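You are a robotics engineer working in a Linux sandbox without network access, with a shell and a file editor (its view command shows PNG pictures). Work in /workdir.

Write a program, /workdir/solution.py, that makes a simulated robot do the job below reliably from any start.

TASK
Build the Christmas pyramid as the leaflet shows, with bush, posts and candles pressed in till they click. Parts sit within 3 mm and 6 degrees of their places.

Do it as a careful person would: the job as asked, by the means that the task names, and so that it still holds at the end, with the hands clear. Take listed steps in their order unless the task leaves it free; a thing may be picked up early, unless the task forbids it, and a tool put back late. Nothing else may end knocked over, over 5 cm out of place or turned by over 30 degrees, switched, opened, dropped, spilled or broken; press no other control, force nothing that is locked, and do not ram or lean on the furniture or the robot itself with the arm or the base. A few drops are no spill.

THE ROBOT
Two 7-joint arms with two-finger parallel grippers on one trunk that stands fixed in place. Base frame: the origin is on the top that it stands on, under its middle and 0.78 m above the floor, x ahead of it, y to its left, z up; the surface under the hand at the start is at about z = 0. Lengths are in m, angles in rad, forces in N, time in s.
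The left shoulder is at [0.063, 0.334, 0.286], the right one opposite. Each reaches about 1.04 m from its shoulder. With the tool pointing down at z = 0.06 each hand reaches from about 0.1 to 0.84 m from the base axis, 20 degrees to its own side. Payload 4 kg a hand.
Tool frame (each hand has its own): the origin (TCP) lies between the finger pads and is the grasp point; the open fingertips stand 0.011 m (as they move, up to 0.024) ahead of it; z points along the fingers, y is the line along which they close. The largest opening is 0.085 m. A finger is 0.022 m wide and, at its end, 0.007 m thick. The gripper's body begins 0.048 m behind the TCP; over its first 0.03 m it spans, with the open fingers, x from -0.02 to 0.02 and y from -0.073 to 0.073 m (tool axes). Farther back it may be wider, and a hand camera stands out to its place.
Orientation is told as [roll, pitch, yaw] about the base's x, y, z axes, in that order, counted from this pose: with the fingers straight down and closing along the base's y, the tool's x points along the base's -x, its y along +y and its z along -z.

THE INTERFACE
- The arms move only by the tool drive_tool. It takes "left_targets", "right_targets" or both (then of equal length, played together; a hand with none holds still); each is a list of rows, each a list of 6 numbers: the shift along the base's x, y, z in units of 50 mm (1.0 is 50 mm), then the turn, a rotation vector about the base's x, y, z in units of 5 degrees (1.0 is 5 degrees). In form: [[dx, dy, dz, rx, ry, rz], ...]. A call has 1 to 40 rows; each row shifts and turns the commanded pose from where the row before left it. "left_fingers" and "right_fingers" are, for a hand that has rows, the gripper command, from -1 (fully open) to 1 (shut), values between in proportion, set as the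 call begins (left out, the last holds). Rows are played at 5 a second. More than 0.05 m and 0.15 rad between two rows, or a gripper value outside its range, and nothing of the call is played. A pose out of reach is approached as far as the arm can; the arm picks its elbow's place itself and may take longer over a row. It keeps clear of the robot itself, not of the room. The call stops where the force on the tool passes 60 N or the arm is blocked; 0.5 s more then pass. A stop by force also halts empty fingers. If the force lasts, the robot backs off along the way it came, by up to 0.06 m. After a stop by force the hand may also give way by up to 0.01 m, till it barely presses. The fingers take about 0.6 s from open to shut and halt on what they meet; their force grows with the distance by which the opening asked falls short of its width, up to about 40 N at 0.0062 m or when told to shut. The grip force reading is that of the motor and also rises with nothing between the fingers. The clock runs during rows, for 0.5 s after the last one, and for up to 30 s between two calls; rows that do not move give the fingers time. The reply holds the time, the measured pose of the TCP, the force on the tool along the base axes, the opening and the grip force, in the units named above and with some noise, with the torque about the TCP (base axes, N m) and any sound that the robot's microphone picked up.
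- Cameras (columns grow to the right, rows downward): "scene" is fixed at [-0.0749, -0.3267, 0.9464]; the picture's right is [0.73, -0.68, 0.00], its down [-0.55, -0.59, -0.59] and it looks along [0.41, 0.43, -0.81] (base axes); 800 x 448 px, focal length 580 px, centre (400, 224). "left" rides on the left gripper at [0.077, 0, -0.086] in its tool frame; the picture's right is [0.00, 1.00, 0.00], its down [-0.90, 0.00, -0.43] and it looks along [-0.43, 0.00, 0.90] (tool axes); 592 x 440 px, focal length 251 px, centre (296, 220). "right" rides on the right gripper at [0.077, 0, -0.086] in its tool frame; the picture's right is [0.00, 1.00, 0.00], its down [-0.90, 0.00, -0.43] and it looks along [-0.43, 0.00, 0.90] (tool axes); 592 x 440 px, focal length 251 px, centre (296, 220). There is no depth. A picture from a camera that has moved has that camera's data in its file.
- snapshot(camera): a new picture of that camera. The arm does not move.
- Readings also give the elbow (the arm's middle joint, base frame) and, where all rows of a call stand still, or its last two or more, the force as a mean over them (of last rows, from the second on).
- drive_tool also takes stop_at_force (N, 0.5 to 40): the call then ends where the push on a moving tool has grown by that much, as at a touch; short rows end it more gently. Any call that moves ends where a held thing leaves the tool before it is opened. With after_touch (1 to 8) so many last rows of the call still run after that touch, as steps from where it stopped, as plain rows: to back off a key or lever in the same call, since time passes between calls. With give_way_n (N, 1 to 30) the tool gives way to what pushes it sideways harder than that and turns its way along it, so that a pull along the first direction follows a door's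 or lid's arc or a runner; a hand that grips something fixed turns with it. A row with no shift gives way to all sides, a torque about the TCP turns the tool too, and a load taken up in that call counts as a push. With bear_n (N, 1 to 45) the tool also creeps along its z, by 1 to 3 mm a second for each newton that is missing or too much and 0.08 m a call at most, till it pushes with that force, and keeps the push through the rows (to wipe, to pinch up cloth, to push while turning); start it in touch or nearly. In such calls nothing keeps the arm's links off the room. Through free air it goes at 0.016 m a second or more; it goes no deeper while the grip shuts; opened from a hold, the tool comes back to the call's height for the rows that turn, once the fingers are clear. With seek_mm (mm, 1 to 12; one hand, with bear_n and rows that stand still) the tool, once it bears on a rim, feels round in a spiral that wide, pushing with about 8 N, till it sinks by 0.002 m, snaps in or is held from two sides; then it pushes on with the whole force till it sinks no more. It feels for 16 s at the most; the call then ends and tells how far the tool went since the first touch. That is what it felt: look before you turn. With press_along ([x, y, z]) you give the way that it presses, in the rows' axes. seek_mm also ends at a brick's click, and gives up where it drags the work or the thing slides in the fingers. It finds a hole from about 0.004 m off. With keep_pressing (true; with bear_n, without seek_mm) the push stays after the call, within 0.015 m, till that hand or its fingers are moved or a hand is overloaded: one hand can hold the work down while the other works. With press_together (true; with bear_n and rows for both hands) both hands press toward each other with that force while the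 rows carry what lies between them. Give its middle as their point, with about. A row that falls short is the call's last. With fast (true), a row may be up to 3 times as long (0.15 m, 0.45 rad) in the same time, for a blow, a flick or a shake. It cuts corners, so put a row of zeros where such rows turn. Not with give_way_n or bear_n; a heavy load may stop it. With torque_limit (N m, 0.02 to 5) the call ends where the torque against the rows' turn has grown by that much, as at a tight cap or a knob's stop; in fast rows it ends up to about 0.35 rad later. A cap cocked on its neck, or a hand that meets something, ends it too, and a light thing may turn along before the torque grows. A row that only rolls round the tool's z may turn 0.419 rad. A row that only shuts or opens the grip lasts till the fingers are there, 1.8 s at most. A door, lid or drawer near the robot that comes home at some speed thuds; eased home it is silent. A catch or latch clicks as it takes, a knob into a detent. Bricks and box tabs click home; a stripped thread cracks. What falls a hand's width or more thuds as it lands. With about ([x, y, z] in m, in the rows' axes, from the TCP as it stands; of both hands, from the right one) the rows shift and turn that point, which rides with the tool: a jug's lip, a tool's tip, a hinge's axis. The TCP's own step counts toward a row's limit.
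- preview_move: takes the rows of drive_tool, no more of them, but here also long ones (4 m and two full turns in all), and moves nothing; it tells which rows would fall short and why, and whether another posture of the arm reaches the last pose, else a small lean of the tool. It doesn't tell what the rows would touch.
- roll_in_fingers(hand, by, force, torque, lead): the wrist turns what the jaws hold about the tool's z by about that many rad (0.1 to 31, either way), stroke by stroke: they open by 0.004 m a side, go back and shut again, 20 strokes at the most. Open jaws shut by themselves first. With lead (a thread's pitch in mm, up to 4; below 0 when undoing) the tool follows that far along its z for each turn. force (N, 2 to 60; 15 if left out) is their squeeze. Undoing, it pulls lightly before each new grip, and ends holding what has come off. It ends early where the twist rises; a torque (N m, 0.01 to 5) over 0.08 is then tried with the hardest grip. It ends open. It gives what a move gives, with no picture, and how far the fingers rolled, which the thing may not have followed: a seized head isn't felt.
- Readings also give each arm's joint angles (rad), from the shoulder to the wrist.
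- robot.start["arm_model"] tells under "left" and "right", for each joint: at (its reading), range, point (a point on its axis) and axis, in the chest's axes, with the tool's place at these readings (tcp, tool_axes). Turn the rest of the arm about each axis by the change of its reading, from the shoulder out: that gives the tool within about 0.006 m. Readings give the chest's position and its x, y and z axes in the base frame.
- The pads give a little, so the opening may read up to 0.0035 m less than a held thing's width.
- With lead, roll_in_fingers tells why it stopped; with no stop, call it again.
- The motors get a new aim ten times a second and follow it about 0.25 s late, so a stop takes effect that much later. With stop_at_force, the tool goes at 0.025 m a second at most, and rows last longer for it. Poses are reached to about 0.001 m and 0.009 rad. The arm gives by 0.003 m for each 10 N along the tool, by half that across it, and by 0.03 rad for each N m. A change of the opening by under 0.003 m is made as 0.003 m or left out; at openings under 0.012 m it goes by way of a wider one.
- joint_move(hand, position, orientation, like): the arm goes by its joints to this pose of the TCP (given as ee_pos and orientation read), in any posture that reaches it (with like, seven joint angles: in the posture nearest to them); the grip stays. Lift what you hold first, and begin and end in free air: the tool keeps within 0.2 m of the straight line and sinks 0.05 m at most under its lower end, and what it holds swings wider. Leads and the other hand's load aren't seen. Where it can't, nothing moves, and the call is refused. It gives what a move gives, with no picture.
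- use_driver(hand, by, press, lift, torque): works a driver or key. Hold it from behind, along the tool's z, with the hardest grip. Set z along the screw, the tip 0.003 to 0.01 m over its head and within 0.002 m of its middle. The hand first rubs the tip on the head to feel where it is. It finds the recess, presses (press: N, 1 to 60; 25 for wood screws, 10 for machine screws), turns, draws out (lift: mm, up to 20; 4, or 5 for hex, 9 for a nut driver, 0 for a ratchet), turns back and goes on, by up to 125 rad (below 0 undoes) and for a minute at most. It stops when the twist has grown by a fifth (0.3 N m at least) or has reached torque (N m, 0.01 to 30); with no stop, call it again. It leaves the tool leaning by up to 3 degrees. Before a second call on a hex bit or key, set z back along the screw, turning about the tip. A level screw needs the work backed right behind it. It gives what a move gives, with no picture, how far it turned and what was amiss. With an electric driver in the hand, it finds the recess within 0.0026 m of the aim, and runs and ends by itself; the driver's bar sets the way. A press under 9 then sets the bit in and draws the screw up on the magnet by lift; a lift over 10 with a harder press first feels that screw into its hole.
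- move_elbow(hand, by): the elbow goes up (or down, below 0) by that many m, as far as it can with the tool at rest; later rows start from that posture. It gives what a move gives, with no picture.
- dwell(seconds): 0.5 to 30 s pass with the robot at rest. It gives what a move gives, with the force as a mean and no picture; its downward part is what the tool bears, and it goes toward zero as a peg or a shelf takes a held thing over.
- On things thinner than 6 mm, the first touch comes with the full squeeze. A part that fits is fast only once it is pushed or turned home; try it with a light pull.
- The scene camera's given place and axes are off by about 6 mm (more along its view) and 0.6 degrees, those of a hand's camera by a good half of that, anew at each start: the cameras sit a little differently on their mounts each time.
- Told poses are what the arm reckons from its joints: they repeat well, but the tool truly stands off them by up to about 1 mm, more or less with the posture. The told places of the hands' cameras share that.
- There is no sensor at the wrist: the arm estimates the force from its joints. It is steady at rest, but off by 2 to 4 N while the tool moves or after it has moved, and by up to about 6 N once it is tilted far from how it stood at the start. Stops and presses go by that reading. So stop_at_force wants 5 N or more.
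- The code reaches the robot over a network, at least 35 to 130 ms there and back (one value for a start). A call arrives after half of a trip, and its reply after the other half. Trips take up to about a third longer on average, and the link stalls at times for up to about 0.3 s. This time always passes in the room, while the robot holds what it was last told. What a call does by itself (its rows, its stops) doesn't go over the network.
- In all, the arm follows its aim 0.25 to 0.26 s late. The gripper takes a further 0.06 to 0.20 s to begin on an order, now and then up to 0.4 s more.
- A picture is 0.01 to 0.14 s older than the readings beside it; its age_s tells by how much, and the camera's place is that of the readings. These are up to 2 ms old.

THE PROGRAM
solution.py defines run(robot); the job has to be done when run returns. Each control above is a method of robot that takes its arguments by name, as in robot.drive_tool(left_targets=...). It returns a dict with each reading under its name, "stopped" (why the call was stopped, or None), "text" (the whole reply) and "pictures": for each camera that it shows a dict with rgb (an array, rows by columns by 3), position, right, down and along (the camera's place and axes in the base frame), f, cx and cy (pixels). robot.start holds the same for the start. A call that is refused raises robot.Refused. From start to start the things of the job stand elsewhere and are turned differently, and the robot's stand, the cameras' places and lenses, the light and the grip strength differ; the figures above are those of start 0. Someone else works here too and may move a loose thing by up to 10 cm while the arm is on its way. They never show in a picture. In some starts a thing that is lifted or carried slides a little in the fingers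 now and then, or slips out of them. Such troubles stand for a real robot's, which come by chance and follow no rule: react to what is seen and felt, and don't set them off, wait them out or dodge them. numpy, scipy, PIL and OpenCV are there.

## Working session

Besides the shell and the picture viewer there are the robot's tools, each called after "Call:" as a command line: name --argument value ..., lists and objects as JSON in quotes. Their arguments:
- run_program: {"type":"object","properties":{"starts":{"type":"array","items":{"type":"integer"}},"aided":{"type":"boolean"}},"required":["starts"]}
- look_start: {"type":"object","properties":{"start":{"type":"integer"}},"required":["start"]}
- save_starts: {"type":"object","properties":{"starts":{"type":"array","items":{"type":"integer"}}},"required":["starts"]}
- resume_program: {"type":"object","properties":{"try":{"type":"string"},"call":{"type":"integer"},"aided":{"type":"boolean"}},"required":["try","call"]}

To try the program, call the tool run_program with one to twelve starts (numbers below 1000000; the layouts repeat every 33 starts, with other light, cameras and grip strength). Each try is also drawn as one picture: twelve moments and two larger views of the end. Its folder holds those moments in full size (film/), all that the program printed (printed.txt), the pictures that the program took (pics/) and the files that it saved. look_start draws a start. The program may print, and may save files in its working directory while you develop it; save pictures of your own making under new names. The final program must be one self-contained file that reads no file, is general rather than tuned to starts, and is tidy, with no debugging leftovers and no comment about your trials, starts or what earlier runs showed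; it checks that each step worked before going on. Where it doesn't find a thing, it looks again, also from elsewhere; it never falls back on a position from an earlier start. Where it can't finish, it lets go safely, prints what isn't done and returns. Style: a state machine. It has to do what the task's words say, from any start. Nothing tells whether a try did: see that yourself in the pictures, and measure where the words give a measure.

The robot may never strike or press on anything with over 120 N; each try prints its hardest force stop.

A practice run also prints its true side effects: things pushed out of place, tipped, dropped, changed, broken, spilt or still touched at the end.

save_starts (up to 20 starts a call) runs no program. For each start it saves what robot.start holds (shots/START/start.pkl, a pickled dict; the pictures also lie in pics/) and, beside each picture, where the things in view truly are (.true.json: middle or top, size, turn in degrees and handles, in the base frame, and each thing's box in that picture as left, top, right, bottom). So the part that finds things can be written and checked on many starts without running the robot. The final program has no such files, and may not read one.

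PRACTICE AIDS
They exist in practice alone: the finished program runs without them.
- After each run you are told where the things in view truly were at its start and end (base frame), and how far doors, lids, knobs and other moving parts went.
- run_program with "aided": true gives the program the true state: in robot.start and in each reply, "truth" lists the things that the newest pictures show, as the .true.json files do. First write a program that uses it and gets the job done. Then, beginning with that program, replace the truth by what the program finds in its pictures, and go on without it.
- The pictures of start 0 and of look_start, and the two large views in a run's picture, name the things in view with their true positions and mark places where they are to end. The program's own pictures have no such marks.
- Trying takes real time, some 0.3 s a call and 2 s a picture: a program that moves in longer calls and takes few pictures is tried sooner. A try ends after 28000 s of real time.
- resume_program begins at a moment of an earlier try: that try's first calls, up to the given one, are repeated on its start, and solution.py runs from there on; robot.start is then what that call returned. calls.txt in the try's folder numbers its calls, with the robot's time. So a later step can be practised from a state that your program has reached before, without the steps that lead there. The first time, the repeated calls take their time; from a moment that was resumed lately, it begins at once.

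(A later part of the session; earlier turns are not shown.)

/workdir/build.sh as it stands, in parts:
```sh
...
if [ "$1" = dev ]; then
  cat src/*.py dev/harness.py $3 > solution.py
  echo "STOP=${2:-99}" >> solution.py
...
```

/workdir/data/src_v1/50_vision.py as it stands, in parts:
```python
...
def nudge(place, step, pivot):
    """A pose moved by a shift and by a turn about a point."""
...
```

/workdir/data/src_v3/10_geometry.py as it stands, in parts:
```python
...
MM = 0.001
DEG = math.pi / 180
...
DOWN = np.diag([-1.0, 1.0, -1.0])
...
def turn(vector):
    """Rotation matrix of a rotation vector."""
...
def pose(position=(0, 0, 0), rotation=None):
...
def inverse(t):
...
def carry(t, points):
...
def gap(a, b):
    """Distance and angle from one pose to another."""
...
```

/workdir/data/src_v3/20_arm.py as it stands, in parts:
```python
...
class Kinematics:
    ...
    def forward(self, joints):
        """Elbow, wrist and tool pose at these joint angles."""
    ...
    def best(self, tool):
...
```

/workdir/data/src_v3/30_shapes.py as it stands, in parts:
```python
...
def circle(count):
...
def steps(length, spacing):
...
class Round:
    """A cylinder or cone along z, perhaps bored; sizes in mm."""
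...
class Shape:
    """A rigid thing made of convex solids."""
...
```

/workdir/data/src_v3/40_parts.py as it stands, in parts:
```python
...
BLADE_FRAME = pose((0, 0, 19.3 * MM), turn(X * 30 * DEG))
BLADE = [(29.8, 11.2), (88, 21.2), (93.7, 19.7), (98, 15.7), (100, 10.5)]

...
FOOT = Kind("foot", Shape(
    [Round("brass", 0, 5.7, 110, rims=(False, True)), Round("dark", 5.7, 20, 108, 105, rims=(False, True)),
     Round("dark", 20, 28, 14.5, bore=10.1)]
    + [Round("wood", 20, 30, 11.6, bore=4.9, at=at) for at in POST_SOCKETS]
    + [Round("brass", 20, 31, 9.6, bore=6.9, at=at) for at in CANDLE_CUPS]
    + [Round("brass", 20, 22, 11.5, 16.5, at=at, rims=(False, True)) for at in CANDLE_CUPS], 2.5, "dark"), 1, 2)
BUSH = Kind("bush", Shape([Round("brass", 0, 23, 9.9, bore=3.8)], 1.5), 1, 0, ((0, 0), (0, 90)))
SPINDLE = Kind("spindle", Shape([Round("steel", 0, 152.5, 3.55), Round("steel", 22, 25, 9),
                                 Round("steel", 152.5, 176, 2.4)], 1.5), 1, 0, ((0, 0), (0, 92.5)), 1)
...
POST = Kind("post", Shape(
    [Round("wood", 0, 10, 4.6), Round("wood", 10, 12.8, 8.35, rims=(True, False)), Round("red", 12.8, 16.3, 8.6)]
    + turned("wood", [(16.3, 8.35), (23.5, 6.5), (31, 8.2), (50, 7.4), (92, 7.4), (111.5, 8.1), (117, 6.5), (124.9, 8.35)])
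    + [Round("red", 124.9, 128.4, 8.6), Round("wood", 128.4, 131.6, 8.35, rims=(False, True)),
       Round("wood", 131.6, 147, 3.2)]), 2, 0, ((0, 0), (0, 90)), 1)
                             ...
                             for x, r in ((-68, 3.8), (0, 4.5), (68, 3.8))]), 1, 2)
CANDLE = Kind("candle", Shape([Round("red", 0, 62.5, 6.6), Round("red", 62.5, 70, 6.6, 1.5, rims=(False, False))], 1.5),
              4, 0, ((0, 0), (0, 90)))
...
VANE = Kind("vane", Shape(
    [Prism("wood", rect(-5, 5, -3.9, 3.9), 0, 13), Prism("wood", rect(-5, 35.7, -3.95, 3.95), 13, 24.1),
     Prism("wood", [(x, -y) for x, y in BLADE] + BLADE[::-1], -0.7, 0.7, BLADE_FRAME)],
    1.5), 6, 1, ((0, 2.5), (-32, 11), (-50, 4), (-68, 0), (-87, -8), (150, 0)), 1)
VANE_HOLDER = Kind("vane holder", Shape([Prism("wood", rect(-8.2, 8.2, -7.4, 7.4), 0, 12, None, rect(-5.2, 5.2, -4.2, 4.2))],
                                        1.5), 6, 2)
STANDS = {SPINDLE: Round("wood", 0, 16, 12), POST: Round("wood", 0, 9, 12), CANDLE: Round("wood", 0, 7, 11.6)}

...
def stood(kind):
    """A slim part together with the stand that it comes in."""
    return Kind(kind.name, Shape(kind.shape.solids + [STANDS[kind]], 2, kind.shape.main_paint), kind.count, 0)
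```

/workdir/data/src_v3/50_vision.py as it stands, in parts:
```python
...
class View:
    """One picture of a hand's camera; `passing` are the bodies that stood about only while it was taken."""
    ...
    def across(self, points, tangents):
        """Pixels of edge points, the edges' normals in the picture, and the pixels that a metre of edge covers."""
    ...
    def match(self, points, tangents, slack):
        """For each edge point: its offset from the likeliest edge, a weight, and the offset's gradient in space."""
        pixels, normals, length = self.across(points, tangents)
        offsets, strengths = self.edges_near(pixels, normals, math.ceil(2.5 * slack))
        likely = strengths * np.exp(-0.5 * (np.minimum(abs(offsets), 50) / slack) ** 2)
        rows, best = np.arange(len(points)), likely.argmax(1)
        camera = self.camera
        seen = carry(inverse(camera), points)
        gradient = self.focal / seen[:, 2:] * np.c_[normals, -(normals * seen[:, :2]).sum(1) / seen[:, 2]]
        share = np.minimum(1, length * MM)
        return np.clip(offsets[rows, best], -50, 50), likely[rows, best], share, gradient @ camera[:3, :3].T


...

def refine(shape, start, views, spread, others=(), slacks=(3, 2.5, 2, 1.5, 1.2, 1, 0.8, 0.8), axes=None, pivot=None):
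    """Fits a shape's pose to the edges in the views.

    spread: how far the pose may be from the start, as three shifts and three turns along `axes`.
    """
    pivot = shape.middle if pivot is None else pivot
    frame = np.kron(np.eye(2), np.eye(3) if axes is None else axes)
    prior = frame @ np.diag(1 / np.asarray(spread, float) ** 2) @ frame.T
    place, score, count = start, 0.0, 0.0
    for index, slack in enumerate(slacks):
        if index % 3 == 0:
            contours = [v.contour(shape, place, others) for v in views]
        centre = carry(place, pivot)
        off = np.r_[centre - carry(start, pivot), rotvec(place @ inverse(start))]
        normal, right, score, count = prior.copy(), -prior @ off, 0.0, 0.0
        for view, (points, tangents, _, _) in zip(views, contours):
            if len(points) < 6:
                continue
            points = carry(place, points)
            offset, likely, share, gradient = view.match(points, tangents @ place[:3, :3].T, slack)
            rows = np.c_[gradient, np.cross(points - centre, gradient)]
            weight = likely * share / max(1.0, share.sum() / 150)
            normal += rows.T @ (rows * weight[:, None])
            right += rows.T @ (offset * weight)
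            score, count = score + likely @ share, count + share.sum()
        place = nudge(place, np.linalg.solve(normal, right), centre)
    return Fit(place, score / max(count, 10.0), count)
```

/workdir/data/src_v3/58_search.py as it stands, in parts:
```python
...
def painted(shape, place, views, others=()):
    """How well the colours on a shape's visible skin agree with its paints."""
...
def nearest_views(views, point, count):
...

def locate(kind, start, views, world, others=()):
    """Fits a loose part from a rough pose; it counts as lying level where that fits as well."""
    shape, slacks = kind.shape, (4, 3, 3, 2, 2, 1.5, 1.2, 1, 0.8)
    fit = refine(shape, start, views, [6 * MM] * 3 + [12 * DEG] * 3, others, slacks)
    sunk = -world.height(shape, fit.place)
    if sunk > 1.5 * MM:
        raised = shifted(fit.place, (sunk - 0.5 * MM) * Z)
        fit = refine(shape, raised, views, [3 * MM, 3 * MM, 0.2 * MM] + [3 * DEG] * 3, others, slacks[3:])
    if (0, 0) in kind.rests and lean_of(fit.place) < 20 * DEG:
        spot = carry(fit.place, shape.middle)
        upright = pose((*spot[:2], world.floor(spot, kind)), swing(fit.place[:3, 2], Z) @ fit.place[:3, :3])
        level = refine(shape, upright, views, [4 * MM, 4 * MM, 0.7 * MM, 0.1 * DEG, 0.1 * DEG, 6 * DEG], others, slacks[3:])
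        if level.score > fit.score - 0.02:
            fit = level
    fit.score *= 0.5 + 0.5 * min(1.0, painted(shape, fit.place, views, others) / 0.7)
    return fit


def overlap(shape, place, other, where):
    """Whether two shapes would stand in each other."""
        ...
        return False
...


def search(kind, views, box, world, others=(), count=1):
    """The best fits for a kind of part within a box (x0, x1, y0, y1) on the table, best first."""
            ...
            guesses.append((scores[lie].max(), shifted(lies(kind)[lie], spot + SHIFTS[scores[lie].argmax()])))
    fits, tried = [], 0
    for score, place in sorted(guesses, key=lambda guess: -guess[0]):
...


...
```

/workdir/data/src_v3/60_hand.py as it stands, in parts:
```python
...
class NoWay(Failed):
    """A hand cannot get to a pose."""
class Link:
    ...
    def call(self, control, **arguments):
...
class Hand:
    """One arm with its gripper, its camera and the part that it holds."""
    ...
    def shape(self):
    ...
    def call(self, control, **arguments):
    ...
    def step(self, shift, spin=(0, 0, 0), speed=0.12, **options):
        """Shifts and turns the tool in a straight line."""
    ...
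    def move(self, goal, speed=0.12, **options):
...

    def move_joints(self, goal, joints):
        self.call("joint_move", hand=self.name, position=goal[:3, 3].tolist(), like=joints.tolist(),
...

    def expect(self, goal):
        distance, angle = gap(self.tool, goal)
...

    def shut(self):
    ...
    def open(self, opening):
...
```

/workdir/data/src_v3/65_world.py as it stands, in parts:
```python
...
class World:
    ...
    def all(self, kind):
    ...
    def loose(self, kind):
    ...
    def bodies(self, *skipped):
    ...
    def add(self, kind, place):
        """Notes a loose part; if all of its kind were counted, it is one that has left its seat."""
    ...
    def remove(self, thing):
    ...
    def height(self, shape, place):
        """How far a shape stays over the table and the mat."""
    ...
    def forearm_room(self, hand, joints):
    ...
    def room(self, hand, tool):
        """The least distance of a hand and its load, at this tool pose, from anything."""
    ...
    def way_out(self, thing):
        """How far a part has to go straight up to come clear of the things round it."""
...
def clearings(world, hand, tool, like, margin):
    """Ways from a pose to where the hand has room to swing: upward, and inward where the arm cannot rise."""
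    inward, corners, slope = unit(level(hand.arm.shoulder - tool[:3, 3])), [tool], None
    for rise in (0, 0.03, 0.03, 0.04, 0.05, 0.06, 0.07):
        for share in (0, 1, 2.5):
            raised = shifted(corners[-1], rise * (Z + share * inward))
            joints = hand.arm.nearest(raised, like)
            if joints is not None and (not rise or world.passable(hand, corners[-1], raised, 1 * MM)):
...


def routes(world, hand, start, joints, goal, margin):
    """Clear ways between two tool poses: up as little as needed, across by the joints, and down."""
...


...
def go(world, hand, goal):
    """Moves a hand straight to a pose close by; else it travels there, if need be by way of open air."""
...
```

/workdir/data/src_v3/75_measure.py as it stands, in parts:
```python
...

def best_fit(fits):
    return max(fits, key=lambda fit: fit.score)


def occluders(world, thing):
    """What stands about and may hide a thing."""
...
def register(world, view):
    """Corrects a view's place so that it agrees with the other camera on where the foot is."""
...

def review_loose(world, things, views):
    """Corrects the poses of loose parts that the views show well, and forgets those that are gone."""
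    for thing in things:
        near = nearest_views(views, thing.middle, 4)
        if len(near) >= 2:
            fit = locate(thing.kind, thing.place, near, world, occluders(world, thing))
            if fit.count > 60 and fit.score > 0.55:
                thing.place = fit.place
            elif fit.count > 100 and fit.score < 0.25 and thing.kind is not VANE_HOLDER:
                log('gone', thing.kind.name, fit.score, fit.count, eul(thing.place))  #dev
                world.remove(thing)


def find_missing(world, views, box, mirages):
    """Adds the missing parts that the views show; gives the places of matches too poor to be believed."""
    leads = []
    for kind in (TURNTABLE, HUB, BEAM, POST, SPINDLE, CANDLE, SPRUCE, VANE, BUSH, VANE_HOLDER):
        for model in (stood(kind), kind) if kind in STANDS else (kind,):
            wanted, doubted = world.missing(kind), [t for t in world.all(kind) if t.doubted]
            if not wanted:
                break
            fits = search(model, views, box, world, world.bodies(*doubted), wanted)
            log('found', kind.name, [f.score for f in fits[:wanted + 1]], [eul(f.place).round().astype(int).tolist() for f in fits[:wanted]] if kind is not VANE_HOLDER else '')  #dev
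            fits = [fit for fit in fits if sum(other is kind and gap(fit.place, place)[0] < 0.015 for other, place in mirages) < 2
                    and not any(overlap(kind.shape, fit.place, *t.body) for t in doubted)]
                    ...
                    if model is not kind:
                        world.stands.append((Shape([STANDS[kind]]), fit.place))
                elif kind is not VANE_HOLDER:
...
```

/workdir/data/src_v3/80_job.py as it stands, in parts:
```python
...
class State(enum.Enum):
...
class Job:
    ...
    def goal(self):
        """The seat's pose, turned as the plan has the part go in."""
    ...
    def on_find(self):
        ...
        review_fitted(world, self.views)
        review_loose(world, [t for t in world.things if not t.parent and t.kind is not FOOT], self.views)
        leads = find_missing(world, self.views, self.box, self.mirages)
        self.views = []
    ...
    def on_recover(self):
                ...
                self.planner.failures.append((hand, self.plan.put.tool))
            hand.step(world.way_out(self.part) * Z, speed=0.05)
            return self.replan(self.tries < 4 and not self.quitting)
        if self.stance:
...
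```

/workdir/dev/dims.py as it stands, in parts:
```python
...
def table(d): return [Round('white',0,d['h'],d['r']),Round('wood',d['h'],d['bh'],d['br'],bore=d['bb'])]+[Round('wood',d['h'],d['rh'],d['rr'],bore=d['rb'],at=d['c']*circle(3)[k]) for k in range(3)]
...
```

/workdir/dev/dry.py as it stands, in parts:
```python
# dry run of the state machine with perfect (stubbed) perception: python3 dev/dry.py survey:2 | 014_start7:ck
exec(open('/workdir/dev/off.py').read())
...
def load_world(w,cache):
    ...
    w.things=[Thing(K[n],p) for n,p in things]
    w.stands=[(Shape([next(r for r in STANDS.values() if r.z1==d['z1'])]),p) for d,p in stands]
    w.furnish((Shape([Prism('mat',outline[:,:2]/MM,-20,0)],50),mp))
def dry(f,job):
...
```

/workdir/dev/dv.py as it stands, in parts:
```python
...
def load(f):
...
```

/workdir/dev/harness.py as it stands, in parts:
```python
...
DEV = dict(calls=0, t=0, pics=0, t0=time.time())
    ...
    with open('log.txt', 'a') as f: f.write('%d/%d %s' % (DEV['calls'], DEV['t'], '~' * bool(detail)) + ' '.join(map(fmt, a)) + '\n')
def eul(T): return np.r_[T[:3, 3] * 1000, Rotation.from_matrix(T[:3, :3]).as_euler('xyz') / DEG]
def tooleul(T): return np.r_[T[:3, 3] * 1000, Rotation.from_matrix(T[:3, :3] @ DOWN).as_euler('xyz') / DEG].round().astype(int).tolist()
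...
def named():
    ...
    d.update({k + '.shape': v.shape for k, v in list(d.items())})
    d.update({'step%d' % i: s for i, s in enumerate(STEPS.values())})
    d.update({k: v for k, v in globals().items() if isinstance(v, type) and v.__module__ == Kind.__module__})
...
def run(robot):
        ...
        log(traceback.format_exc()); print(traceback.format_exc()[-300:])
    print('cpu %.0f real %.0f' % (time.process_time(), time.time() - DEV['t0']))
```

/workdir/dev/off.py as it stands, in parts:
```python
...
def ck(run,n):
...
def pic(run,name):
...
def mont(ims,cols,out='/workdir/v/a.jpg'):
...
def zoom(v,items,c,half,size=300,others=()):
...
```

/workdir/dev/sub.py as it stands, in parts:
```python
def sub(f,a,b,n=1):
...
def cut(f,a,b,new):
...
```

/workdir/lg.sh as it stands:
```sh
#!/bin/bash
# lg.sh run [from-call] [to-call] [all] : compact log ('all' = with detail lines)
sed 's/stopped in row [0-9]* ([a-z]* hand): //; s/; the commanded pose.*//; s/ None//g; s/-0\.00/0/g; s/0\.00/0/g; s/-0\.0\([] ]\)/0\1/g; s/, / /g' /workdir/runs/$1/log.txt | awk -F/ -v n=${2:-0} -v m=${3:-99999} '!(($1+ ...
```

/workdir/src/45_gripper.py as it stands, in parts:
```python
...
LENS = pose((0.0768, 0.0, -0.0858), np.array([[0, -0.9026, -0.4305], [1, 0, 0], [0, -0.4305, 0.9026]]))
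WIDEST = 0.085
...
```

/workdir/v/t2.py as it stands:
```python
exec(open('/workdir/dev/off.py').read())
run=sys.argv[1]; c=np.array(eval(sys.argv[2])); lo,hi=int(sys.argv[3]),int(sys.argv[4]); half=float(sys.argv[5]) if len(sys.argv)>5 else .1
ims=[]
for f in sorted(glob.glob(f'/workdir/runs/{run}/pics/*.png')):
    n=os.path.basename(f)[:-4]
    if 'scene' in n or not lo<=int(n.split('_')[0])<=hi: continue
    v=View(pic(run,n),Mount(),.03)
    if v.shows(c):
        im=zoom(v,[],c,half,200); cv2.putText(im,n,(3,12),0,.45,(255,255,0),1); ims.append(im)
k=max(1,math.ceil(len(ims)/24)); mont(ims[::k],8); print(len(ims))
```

```bash
cd /workdir; sed -i 's/^sed .s.stopped/uniq \/workdir\/runs\/$1\/log.txt | sed '"'"'s\/stopped/; s| /workdir/runs/$1/log.txt \| awk| \| awk|' lg.sh; cat lg.sh; python3 - <<'E'
import json,glob
for f in glob.glob('/workdir/shots/25/pics/*scene*.true.json'):
    T=json.load(open(f)); T=T if isinstance(T,list) else T.get('things',T)
    for t in T:
        if 'vane' in t['name']: print({k:t[k] for k in t if k not in('box','size')})
E
python3 v/t2.py 019_start2 "(.336,-.244,.04)" 225 250 .07; cp v/a.jpg v/b.jpg; cat > v/t10.py <<'E'
exec(open('/workdir/dev/off.py').read())
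job,st=ck('019_start25',763); w=job.world
ims=[]
for t in w.loose(VANE):
    print(eul(t.place))
    near=nearest_views(job.views,t.middle,4)
    flip=t.place@BLADE_FRAME@pose(rotation=turn(X*math.pi))@inverse(BLADE_FRAME)
    for p in (t.place,flip):
        fit=locate(VANE,p,near,w,occluders(w,t)); print('  ',fit.score,fit.count,eul(fit.place),w.height(VANE.shape,fit.place))
        ims+=[zoom(v,[(VANE.shape,fit.place)],t.middle,.07,300) for v in (near*4)[:4]]
mont(ims,4)
E
python3 v/t10.py
```

```text
#!/bin/bash
# lg.sh run [from-call] [to-call] [all] : compact log ('all' = with detail lines)
uniq /workdir/runs/$1/log.txt | sed 's/stopped in row [0-9]* ([a-z]* hand): //; s/; the commanded pose.*//; s/ None//g; s/-0\.00/0/g; s/0\.00/0/g; s/-0\.0\([] ]\)/0\1/g; s/, / /g' | awk -F/ -v n=${2:-0} -v m=${3:-99999} '!(($1+0<n || $1+0>m) && $1 ~ /^[0-9]+$/)' | { if [ -n "$4" ]; then cat; else grep -v '^[0-9/]* ~'; fi; } | cut -c1-${W:-170}
{'name': 'wooden vane', 'centre': [0.182, 0.355, 0.011], 'yaw': 152.0, 'tilt': 31, 'foot_top_z': [-0.015, 0.037]}
{'name': 'wooden vane', 'centre': [0.189, 0.215, 0.018], 'yaw': -105.0, 'tilt': 29, 'foot_top_z': [-0.008, 0.045]}
{'name': 'wooden vane', 'centre': [0.253, 0.15, 0.022], 'yaw': -90.0, 'tilt': 3, 'foot_top_z': [0.005, 0.04]}
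{'name': 'wooden vane', 'centre': [0.32, 0.371, 0.008], 'yaw': -151.0, 'tilt': 49, 'foot_top_z': [-0.02, 0.036]}
{'name': 'wooden vane', 'centre': [0.413, 0.216, 0.022], 'yaw': -90.0, 'tilt': 3, 'foot_top_z': [0.005, 0.04]}
{'name': 'wooden vane', 'centre': [0.413, 0.15, 0.022], 'yaw': -90.0, 'tilt': 3, 'foot_top_z': [0.005, 0.04]}
4
[204.05 149.94   8.39  -0.15   2.91   0.08]
   0.8547216315298912 688.6188750919071 [204.46 150.91   9.05  -1.5    2.98  -0.1 ] -0.0003136730156496348
   0.7767031580321114 769.2880615250846 [206.35 151.52  47.11 178.71   2.66   0.19] 0.0039637815759564
[ 216.53  388.66   30.33  144.66    2.69 -119.36]
   0.7447727882050247 404.60673128023643 [ 216.85  388.48   34.81  147.59    4.15 -120.82] 0.0011049634146499537
   0.794889772031004 353.58110807137086 [ 200.52  400.87    3.06  -32.17    4.51 -120.78] 0.0005977083685272033
```

View /workdir/v/a.jpg

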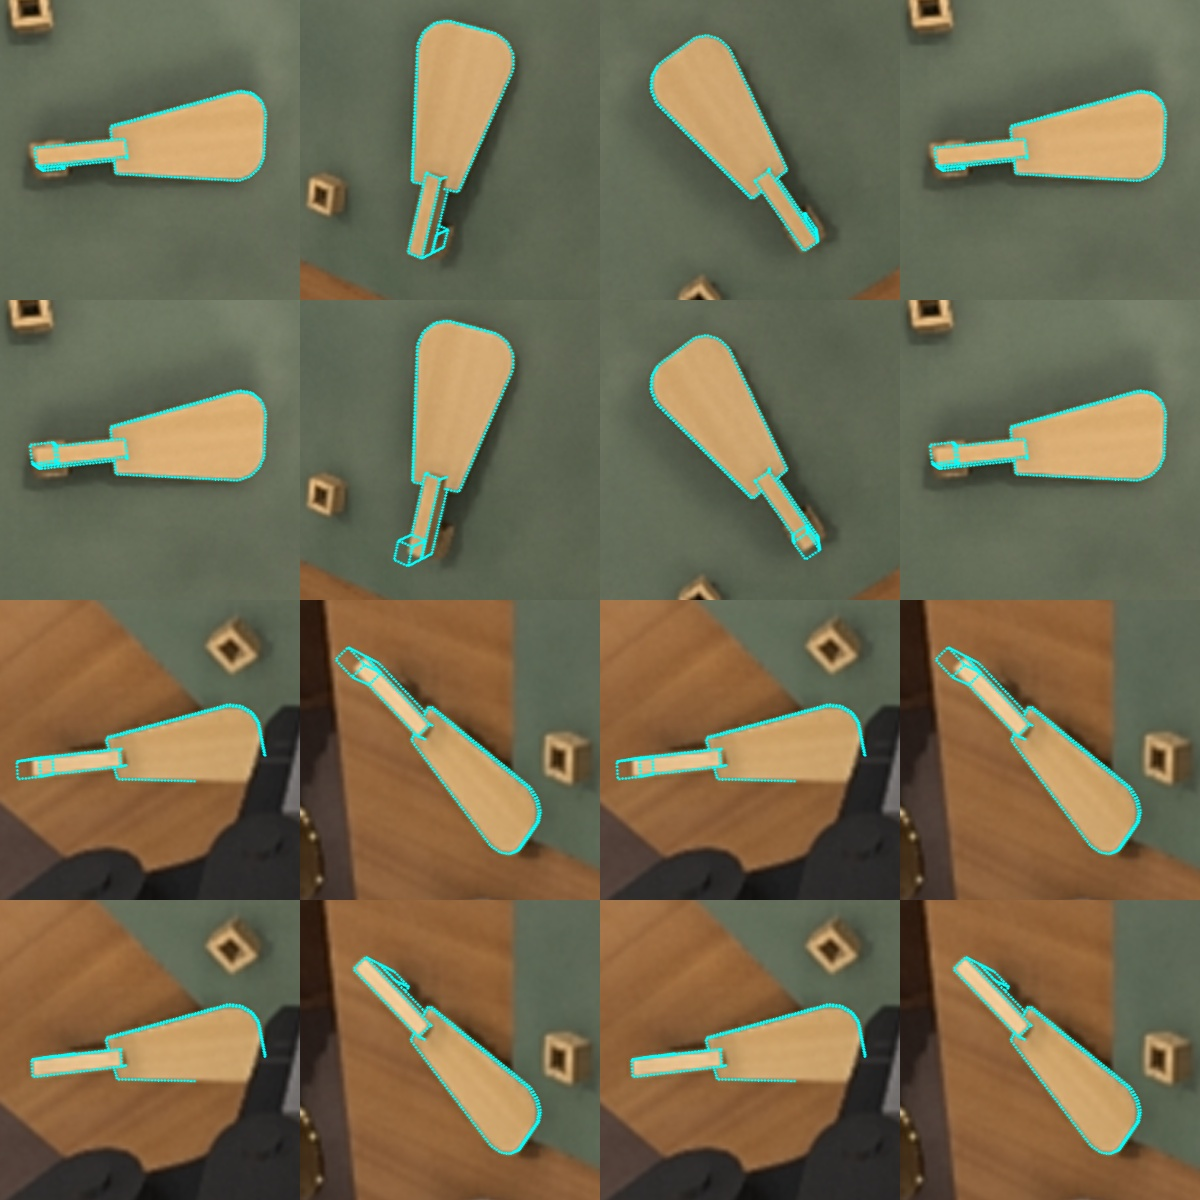

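View /workdir/v/b.jpg

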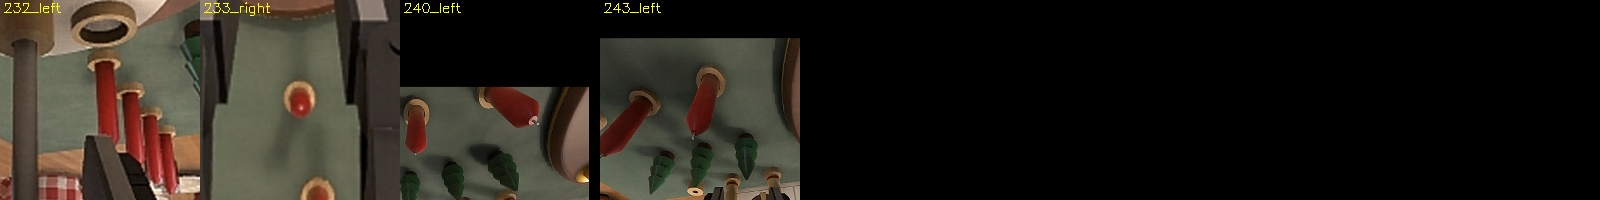

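```bash
cd /workdir; cat > v/t11.py <<'E'
exec(open('/workdir/dev/off.py').read())
job,st=ck('019_start2',201); w=job.world; h=job.hands[0]
V=[View(pic('019_start2',n),h.mount,.038) for n in ('240_left','243_left')]
ims=[]
for t in w.all(CANDLE)[:2]:
    fit=locate(CANDLE,t.place,V,w,occluders(w,t)); print(eul(t.place),fit.score,fit.count,eul(fit.place),painted(CANDLE.shape,fit.place,V))
    for v in V:
        f=refine(CANDLE.shape,t.place,[v],[.003]*3+[.05]*3,occluders(w,t)); print('   ',f.score,f.count,eul(f.place))
        ims+=[zoom(v,[(CANDLE.shape,t.place)],t.middle,.045,400,occluders(w,t))]
mont(ims,4)
E
python3 v/t11.py
```

```text
[ 335.86 -309.64    8.64   -0.02    0.01   -4.71] 0.639286873296906 197.849087009298 [ 335.79 -309.76    8.93   -0.05    0.19  -37.48] 0.7727190274086438
    0.8320025670422403 95.90952287266411 [ 334.79 -309.5    12.02   -0.05   -0.16   -4.71]
    0.7864349348697366 107.0 [ 334.69 -306.74   10.63   -0.11   -0.15   -4.71]
[ 335.97 -244.43    9.03   -0.02    0.02    3.64] 0.17866293705403719 193.51594848076047 [ 335.97 -245.16    9.08   -0.03    0.04   -6.04] 0.7010308883345865
    0.7755302721087203 89.3910670503594 [ 334.21 -247.6    12.03   -0.79    0.61    3.64]
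    0.7671642825490823 110.16287112400457 [ 333.96 -243.04   11.96   -0.01   -0.14    3.65]
```

View /workdir/v/a.jpg

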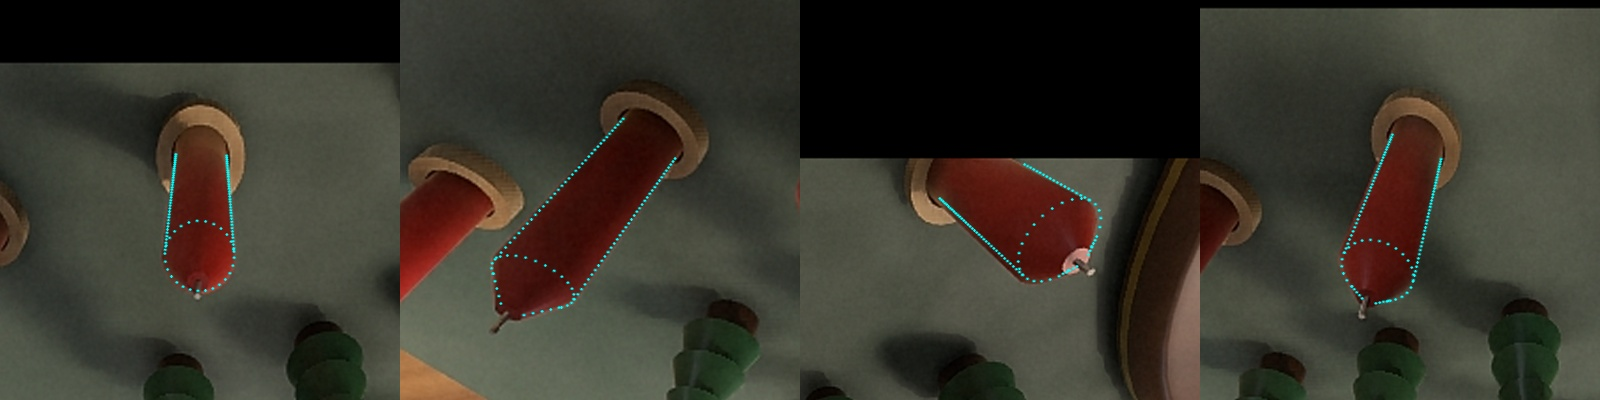

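```bash
cd /workdir; cat > dev/pairs.py <<'E'
# collect (kind, held pose, own view, side view, occluders) at INSERT checkpoints
def views_at(run,job):
    out=[]
    for h in (job.hand,job.hand.other)[:1+job.watched]:
        c=[]
        for f in glob.glob(f'/workdir/runs/{run}/pics/*{h.name}.json'):
            p=json.load(open(f))
            if np.linalg.norm(np.array(p['position'])-carry(h.tool,LENS[:3,3]))<.0015: c.append((int(os.path.basename(f).split('_')[0]),os.path.basename(f)[:-5]))
        if c: out.append(View(pic(run,min(c)[1]),h.mount,h.opening,[job.hand.load.body,(h.other.shape,h.other.tool)]))
    return out
def inserts(runs,kinds):
    for run in runs:
        for row in np.loadtxt(f'/workdir/runs/{run}/ck/index.txt',ndmin=2):
            job,st=ck(run,int(row[0]))
            if st is State.INSERT and job.part.kind in kinds and job.watched:
                V=views_at(run,job)
                if len(V)==2: yield run,int(row[0]),job,V
E
cat > v/t12.py <<'E'
exec(open('/workdir/dev/off.py').read()); exec(open('/workdir/dev/pairs.py').read())
def log(*a,**k): pass
R={CANDLE:[],SPINDLE:[]}
for run,n,job,V in inserts(['019_start0','019_start5','019_start7'],R):
    k=job.part.kind; register(job.world,V[1])
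    for v in V: v.passing=v.passing[1:]
    if k is CANDLE: shapes=[Shape([Round("red",0,62.5,r),Round("red",62.5,70,r,2,rims=(False,False))],1.5) for r in (6.4,6.6,6.8,7,7.2)]
    else: shapes=[Shape([Round("steel",0,152.5,r),Round("steel",22,25,9),Round("steel",152.5,176,2.4)],1.5) for r in (3.3,3.55,3.8,4,4.2)]
    R[k].append([refine(s,job.hand.held,V,[.001]*3+[.02]*3,occluders(job.world,job.part),slacks=(2,1.5,1,.8,.6,.5)).score for s in shapes])
for k in R: print(k.name,np.mean(R[k],0),len(R[k]))
E
python3 v/t12.py
```

```text
candle [0.59 0.59 0.59 0.56 0.51] 11
spindle [0.54 0.59 0.58 0.54 0.47] 3
```

```bash
cd /workdir; for r in 018_start7 018_start12 019_start12; do n=$(grep -m1 "left the tool" runs/$r/log.txt | cut -d/ -f1); echo "== $r $n"; W=150 ./lg.sh $r $((n-8)) $((n+14)) all | grep -v "~--\|seat?\|~cost" | head -14; sed -n $((n-4)),$((n+1))p runs/$r/calls.txt | tr '\n' ';'; echo; done
```

```text
== 018_start7 82
74/172 ~close 0.98 64.57 moved [-0.56 0.66 2.85 1.61 1.71 -0.43] (truth [0.09 -1.02 -1.92] -168.00 0)
76/174 ~close 0.87 163.62 moved [-0.05 0.23 0.14 0.04 -0.02 -2.77] (truth [0.02 -0.83 0.78] -168.00 0)
79/179 ~grasped 19.30 of 19.80 [0.18 -0.04 -0.29 0.13 -0.11 0.12] [1.50 2.50 -0.40]
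81/180 ~grip 0.94 56.00 [0.29 0.58 0.32 -0.02 -1.59 0] slid 0.95 [-0.24 0.62 1.09 0.01 -1.68 0] (truth [-0.76 -0.32 0.68] -168.00 0)
82/183   ! joint_move stopped (right hand): the held thing left the tool
83/184 FAILED ALIGN the bush slipped out
92/212 ~foot 0.82 2347.25 [360.4 -79.7 8.4 0.1 0 0]
92/212 found bush (0.79 0.27) ((357 -36 29 0 0 0))
92/212 PLAN bush right seat 0 cost 0.33 1.08 grasp (4 0 40 0 12 0) take (357 -41 68 0 12 -90) 36 put (362 -84 68 0 12 -75) 36
95/219 ~close 0.97 65.28 moved [-2.1 0.3 3.1 -0.3 6.6 -0.4] (truth [-0.61 -0.40 -2.25] 176.00 0)
78 177.5 s drive_tool;79 179.0 s drive_tool;80 180.4 s drive_tool;81 180.4 s snapshot;82 183.1 s joint_move;83 184.7 s dwell;
== 018_start12 59
53/127 ~close 0.96 62.31 moved [-1.1 -0.6 1.9 -4.2 0.6 -1.6] (truth [-0.34 -0.33 -0.91] 121.00 0)
55/128 ~close 0.77 166.07 moved [-0.75 -0.48 -0.22 -2.77 -0.66 -0.31] (truth [-0.27 -0.18 1.17] 121.00 0)
58/133 ~grasped 20 of 19.80 [-0.65 0.17 0.08 -0.09 -0.29 0.08] [-0.10 2.30 2.00]
59/134   ! drive_tool the held thing left the tool
60/136 FAILED GRASP the bush slipped out
69/162 ~foot 0.71 1726.36 [360.6 -80.3 8.0 0.1 -0.1 0]
69/162 found bush (0.75 0.23) ((331 62 8 0 0 2))
69/162 found vane holder (0.81 0.65 0.59) 
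69/162 PLAN bush right seat 0 cost 0.04 1.74 grasp (0 0 35 0 0 0) take (331 62 43 0 0 -58) 36 put (360 -80 63 0 0 -60) 36
72/169 ~close 0.96 63.48 moved [-1.2 -0.7 2.3 -3.2 1.6 -0.3] (truth [0.25 0.15 -0.97] 122.00 0)
55 128.8 s snapshot;56 129.8 s drive_tool;57 131.7 s drive_tool;58 133.3 s drive_tool;59 134.8 s drive_tool;60 136.4 s dwell;
== 019_start12 576
569/868 ~close 0.85 127.00 moved [-0.79 -1.17 -0.10 -1.31 0.49 0.72] (truth [-0.03 0.70 0.26] -90 3)
571/870 ~close 0.85 369.88 moved [-0.57 -1.03 -0.58 -1.13 0.12 0.56] (truth [-0.15 0.74 0.44] -90 3)
574/874 ~grasped 8.00 of 7.90 [0.44 -0.70 0.51 -0.23 0.27 -0.17] [-0.10 1.80 1.40]
576/879   ! joint_move stopped (right hand): the held thing left the tool
577/880 FAILED ALIGN the vane slipped out
584/894 ~foot 0.68 363.71 [389.4 -89.9 8.5 -0.2 0 0.2]
584/894 found vane (0.69 0.69) ((234 129 12 -84 -7 16))
584/894 found vane holder (0.75 0.74 0.27 0.23) 
587/905 FLATTEN right (306 158 73 0 0 -113) [233.9 128.7 12.3 -84.4 -7.4 16.3] (truth [-0.62 0.54 1.02] -145.00 87)
572 871.3 s drive_tool;573 873.3 s drive_tool;574 874.9 s drive_tool;575 876.2 s drive_tool;576 879.4 s joint_move;577 880.9 s dwell;
```

```bash
cd /workdir; python3 - <<'E'
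exec(open('dev/sub.py').read())
sub('40_parts.py','Round("red", 0, 62.5, 6.6), Round("red", 62.5, 70, 6.6, 1.5, rims','Round("red", 0, 62.5, 6.8), Round("red", 62.5, 70, 6.8, 2, rims')
sub('40_parts.py','152.5, 3.55)','152.5, 3.65)')
sub('40_parts.py','''BLADE = [''','''BLADE_FLIP = BLADE_FRAME @ pose(rotation=turn(X * math.pi)) @ inverse(BLADE_FRAME)
BLADE = [''')
sub('40_parts.py','''STANDS = {SPINDLE: Round("wood", 0, 16, 12), POST: Round("wood", 0, 9, 12), CANDLE: Round("wood", 0, 7, 11.6)}''',
'''STANDS = {kind: Shape([Round("wood", 0, height, radius)])
          for kind, height, radius in ((SPINDLE, 16, 12), (POST, 9, 12), (CANDLE, 7, 11.6))}''')
sub('40_parts.py','kind.shape.solids + [STANDS[kind]]','kind.shape.solids + STANDS[kind].solids')
sub('50_vision.py','''        pixels, normals, length = self.across(points, tangents)
''','''        pixels, normals, length = self.across(points, tangents)
        camera = self.camera
        seen = carry(inverse(camera), points)
        slack *= float(np.clip(0.11 / np.median(seen[:, 2]), 1, 2.5))
''')
sub('50_vision.py','''        camera = self.camera
        seen = carry(inverse(camera), points)
        gradient =''','''        gradient =''')
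sub('58_search.py','''def locate(kind, start, views, world, others=()):
    """Fits a loose part from a rough pose; it counts as lying level where that fits as well."""
''','''def settle(kind, start, views, world, others):
    """Fits a loose part from a rough pose; it counts as lying level where that fits as well."""
''')
sub('58_search.py','''def overlap(shape''','''def locate(kind, start, views, world, others=()):
    """Fits a loose part; a vane looks much the same upside down, so it is tried both ways."""
    fits = [settle(kind, start, views, world, others)]
    if kind is VANE and fits[0].score > 0.3:
        fits.append(settle(kind, fits[0].place @ BLADE_FLIP, views, world, others))
    return max(fits, key=lambda fit: fit.score + 0.01 * fit.place[2, 2])


def locate_in_stand(kind, stand, views, world, others):
    """Fits a slim part that may lean far in its stand."""
    pivot, spread = 4 * MM * Z, [0.7 * MM] * 3 + [3 * DEG] * 2 + [0.01 * DEG]
    leans = np.concatenate([[0 * X]] + [5 * ring * DEG * circle(6 * ring) for ring in (1, 2, 3)])
    fits = (refine(kind.shape, nudge(stand, np.r_[0, 0, 0, lean], carry(stand, pivot)), views, spread, others,
                   (3, 2, 1.5, 1), pivot=pivot) for lean in leans)
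    return locate(kind, best_fit(fits).place, views, world, others)


def overlap(shape''')
sub('75_measure.py','''def best_fit(fits):
    return max(fits, key=lambda fit: fit.score)


''','')
sub('50_vision.py','''def refine(shape''','''def best_fit(fits):
    return max(fits, key=lambda fit: fit.score)


def refine(shape''')
cut('75_measure.py','def review_loose','def find_missing','''def review_loose(world, things, views):
    """Corrects the poses of loose parts that the views show well; gives those that seem to be gone."""
    gone = []
    for thing in things:
        near = nearest_views(views, thing.middle, 4)
        if len(near) >= 2:
            fit = locate(thing.kind, thing.place, near, world, occluders(world, thing))
            if fit.count > 60 and fit.score > 0.55:
                thing.place = fit.place
            elif fit.count > 100 and fit.score < 0.3 and thing.kind is not VANE_HOLDER:
                log('gone', thing.kind.name, fit.score, fit.count, eul(thing.place))  #dev
                gone.append(thing)
    return gone


def leaners(world, kind, views, others):
    """Fits for a kind of part in those of its stands that are not known to be taken."""
    stands = [place for shape, place in world.stands if shape is STANDS.get(kind)
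              and all(gap(place, thing.place)[0] > 0.01 for thing in world.all(kind))]
    nears = [nearest_views(views, carry(place, kind.shape.middle), 4) for place in stands]
    return [locate_in_stand(kind, place, near, world, others) for place, near in zip(stands, nears) if len(near) > 1]


''')
sub('75_measure.py','''            fits = search(model, views, box, world, world.bodies(*doubted), wanted)
''','''            others = world.bodies(*doubted)
            fits = search(model, views, box, world, others, wanted, leaners(world, model, views, others))
''')
sub('75_measure.py','world.stands.append((Shape([STANDS[kind]]), fit.place))','world.stands.append((STANDS[kind], fit.place))')
sub('58_search.py','def search(kind, views, box, world, others=(), count=1):','def search(kind, views, box, world, others=(), count=1, known=()):')
sub('58_search.py','fits, tried = [], 0','fits, tried = list(known), 0')
sub('80_job.py','''        review_loose(world, [t for t in world.things if not t.parent and t.kind is not FOOT], self.views)
''','''        for thing in review_loose(world, [t for t in world.things if not t.parent and t.kind is not FOOT], self.views):
            world.remove(thing)
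''')
cut('60_hand.py','    def move_joints','    def expect','''    def move_joints(self, goal, joints, splits=2):
        """Goes straight from joint angles to joint angles; a swing that the robot finds too wide is halved."""
        try:
            self.call("joint_move", hand=self.name, position=goal[:3, 3].tolist(), like=joints.tolist(),
                      orientation=Rotation.from_matrix(goal[:3, :3] @ DOWN).as_euler("xyz").tolist())
        except NoWay:
            if not splits:
                raise
            middle = (self.joints + joints) / 2
            self.move_joints(self.arm.forward(middle)[2], middle, splits - 1)
            self.move_joints(goal, joints, splits - 1)
        self.expect(goal)

''')
sub('65_world.py','''    for rise in (0, 0.03, 0.03, 0.04, 0.05, 0.06, 0.07):
        for share''','''    for rise in (0, 0.03, 0.03, 0.04, 0.05, 0.06, 0.07):
        if rise and corners[-1][2, 3] > 0.4:
            return
        for share''')
cut('65_world.py','def routes','def go(','''def swingable(world, hand, first, last, margin):
    """Whether the straight way from one posture to another is clear and stays over the table."""
    way = max(abs(last - first).max(), 4 * gap(hand.arm.forward(first)[2], hand.arm.forward(last)[2])[0])
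    path = [first + share * (last - first) for share in steps(way, 4 * margin)]
    tools = [hand.arm.forward(posture)[2] for posture in path]
    return (all(tool[0, 3] > 0 and abs(tool[1, 3]) < 0.85 and tool[2, 3] < 0.75 for tool in tools)
            and all(world.room(hand, tool) > margin for tool in tools[::3] + tools[1::3] + tools[2::3])
            and all(world.forearm_room(hand, posture) > 0.01 for posture in path))


def routes(world, hand, start, joints, goal, margin):
    """Clear ways between two tool poses: up as little as needed, across by the joints, and down."""
    pairs = itertools.product(clearings(world, hand, start, joints, margin),
                              clearings(world, hand, goal, hand.arm.best(goal)[0], margin))
    for (up, first), (down, last) in sorted(pairs, key=lambda pair: sum(way[-1][2, 3] for way, _ in pair)):
        if swingable(world, hand, first if len(up) > 1 else joints, last, margin):
            yield up[1:], down[::-1], last


def travel(world, hand, goal, margin=0.02):
    """Takes a hand to a tool pose; the way is planned anew if the arm takes another posture as it rises."""
    for _ in range(3):
        up, down, joints = next(routes(world, hand, hand.tool, hand.joints, goal, margin), ((), (), None))
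        for tool in up:
            hand.move(tool)
        if up and not swingable(world, hand, hand.joints, joints, 0.8 * margin):
            continue
        if not down:
            break
        hand.move_joints(down[0], joints)
        for tool in down[1:]:
            hand.move(tool)
        return
    raise NoWay(f"the {hand.name} hand has no clear way")


''')
sub('80_job.py','''            hand.step(world.way_out(self.part) * Z, speed=0.05)
            return self.replan''','''            if world.room(hand, hand.tool) < 0.012:
                hand.step(world.way_out(self.part) * Z, speed=0.05)
            return self.replan''')
s=open('dev/harness.py').read()
s=s.replace("    d.update({'step%d'","    d.update({'stand ' + k.name: v for k, v in STANDS.items()})\n    d.update({'step%d'")
s=s.replace("def eul(T)","""import builtins
def print(*a):
    t = ' '.join(map(str, a))
    if t.startswith(('cpu', 'not done', 'the pyramid')) or 'Error' in t or not os.path.exists('log.txt'): builtins.print(t)
    else: DEV.setdefault('said', []).append(t); log('said', t, detail=':' in t)
def eul(T)""")
s=s.replace("    print('cpu %.0f real %.0f' % (","    print('cpu %.0f real %.0f said %d' % (").replace("time.time() - DEV['t0']))\n","time.time() - DEV['t0'], len(DEV.get('said', []))))\n") if False else s
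open('dev/harness.py','w').write(s)
s=open('dev/dry.py').read()
s=s.replace("(Shape([next(r for r in STANDS.values() if r.z1==d['z1'])]),p)","(next(r for r in STANDS.values() if r.solids[0].z1==d['z1']),p)")
open('dev/dry.py','w').write(s)
open('dev/drops.py','w').write('''
# practice only: let parts fall on the way, to try the recovery
import random
DROP = dict(p=0.3, done=set(), armed=None, rng=random.Random(), kinds=None)
def let_fall(hand):
    part = hand.load; DROP['armed'] = None
    log('DROP', part.kind.name, eul(hand.held))
    hand.link.call('drive_tool', **{hand.name + '_targets': [[0] * 6] * 3, hand.name + '_fingers': 1 - 2 * (hand.opening + 0.012) / WIDEST})
    hand.shut()
_mj = Hand.move_joints
def move_joints(self, goal, joints, splits=2):
    if self.load and DROP['armed'] is self.load and splits == 2:
        share = DROP['rng'].random() ** 1.5 * 0.95
        if share > 0.08:
            q = self.joints + share * (joints - self.joints); _mj(self, self.arm.forward(q)[2], q, 1)
        let_fall(self)
    return _mj(self, goal, joints, splits)
Hand.move_joints = move_joints
_grasp = Job.on_grasp
def on_grasp(self):
    state = _grasp(self); k = self.part.kind.name; n = sum(bool(t.parent) for t in self.world.things)
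    if n not in DROP['done'] and DROP['rng'].random() < DROP['p'] * (1.5 if self.part.kind.count == 1 else 1): DROP['armed'] = self.part
    DROP['done'].add(n)
    return state
Job.on_grasp = on_grasp
''')
E
./build.sh dev; cat > v/t13.py <<'E'
exec(open('/workdir/dev/off.py').read())
job,st=ck('019_start22',319); w=job.world
w.stands=[(next(r for r in STANDS.values() if r.solids[0].z1==s.solids[0].z1),p) for s,p in w.stands]
t=time.process_time(); job.on_find(); print(time.process_time()-t)
job,st=ck('019_start25',50); w=job.world
t=time.process_time(); job.on_find(); print(time.process_time()-t)
E
python3 v/t13.py | cut -c1-250; timeout 500 python3 dev/dry.py 25
```

```text
2466 solution.py
foot 0.72 1020.56 [360.6 20.2 9.0 -0.0 -0.0 -0.1]
seat? spindle 0 True 0.63 337.38 [-0.37 0.69 0.25 0.32 -0.03 0.02] (truth [-0.26 0.55 -0.27] -85.00 0)
turntable 0.67 622.07 [360.7 20.3 57.9 -0.2 0.7 -59.1] (truth [-0.87 0.81 -0.91] 151.00 0)
seat? turntable 0 True 0.67 619.02 [-0.17 0.10 0.98 -0.38 1.02 0.04] (truth [-0.95 0.89 -1.20] 151.00 0)
seat? spruce 1 True 0.57 206.82 [-0.21 -0.19 -0.40 0.90 0.06 -0.00] (truth [-0.95 0.76 -0.64] 45.00 0)
seat? spruce 0 True 0.60 236.51 [-0.63 -0.18 -0.58 0.37 -0.70 -0.00] (truth [-0.71 0.27 0.09] -12.00 0)
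seat? spruce 2 True 0.66 233.44 [-0.54 0.19 -0.55 0.31 -0.81 -0.00] (truth [-0.61 0.73 -0.67] -89.00 0)
found post (0.29 0.21) ((493 -186 9 4 0 0))
found post (0.65 0.27) ((470 -169 10 14 7 12))
8.977552043
foot 0.60 2776.23 [360.4 -79.2 8.8 0.1 -0.0 0.1]
found turntable (0.74 0.17) ((529 -429 5 5 4 58))
found hub (0.52 0.12) ((456 71 9 0 0 0))
found beam (0.77 0.36) ((146 -33 7 -8 -4 69))
found post (0.59 0.57 0.22) ((471 -209 9 0 0 -8) (471 -269 8 0 0 0))
found spindle (0.65 0.25) ((471 -329 8 0 0 4))
found candle (0.69 0.67 0.66 0.64 0.22) ((336 -308 7 0 0 -7) (336 -243 8 0 0 -15) (336 -374 7 0 0 3) (336 -439 8 0 0 -7))
found spruce (0.61 0.58 0.52) ((250 -464 7 0 0 -3) (379 -240 8 0 0 0) (430 -257 9 0 0 -1))
found vane (0.73 0.67 0.62 0.62 0.58 0.57 0.28) ((206 149 14 1 4 0) (316 420 23 134 4 -66) (365 213 7 -6 2 1) (216 391 28 148 1 -120) (143 218 2 -29 -3 -13) (364 148 11 -4 5 0))
found bush (0.67) ((342 71 11 3 1 -2))
found vane holder (0.55 0.53 0.52 0.42 0.30 0.26 0.22) 
48.764607834
9 detour 0.02 (420 -200 380 0 0 180)
22 no side view the left hand has no clear way
22 no side view the left hand has no clear way
22 UNWATCHED 0.80
49 UNWATCHED 0.80
57 FLATTEN right (317 337 52 0 20 -67) [289.6 410.5 3.2 -47.5 3.4 -65.9] Traceback (most recent call last):
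  File "/workdir/dev/dry.py", line 54, in <module>
    if __name__=='__main__': dry(*from_survey(int(sys.argv[1])))
                             ~~~^^^^^^^^^^^^^^^^^^^^^^^^^^^^^^^^
  File "/workdir/dev/dry.py", line 53, in dry
    job.run(State.CHOOSE); print('sim %.0f cpu %.0f calls %d'%(f.t,time.process_time()-t0,DEV['calls']))
    ~~~~~~~^^^^^^^^^^^^^^
  File "solution.py", line 1897, in run
    state = getattr(self, "on_" + state.name.lower())()
  File "solution.py", line 2115, in on_find
    for thing in review_loose(world, [t for t in world.things if not t.parent and t.kind is not FOOT], self.views):
                 ~~~~~~~~~~~~^^^^^^^^^^^^^^^^^^^^^^^^^^^^^^^^^^^^^^^^^^^^^^^^^^^^^^^^^^^^^^^^^^^^^^^^^^^^^^^^^^^^^
TypeError: 'NoneType' object is not iterable
```

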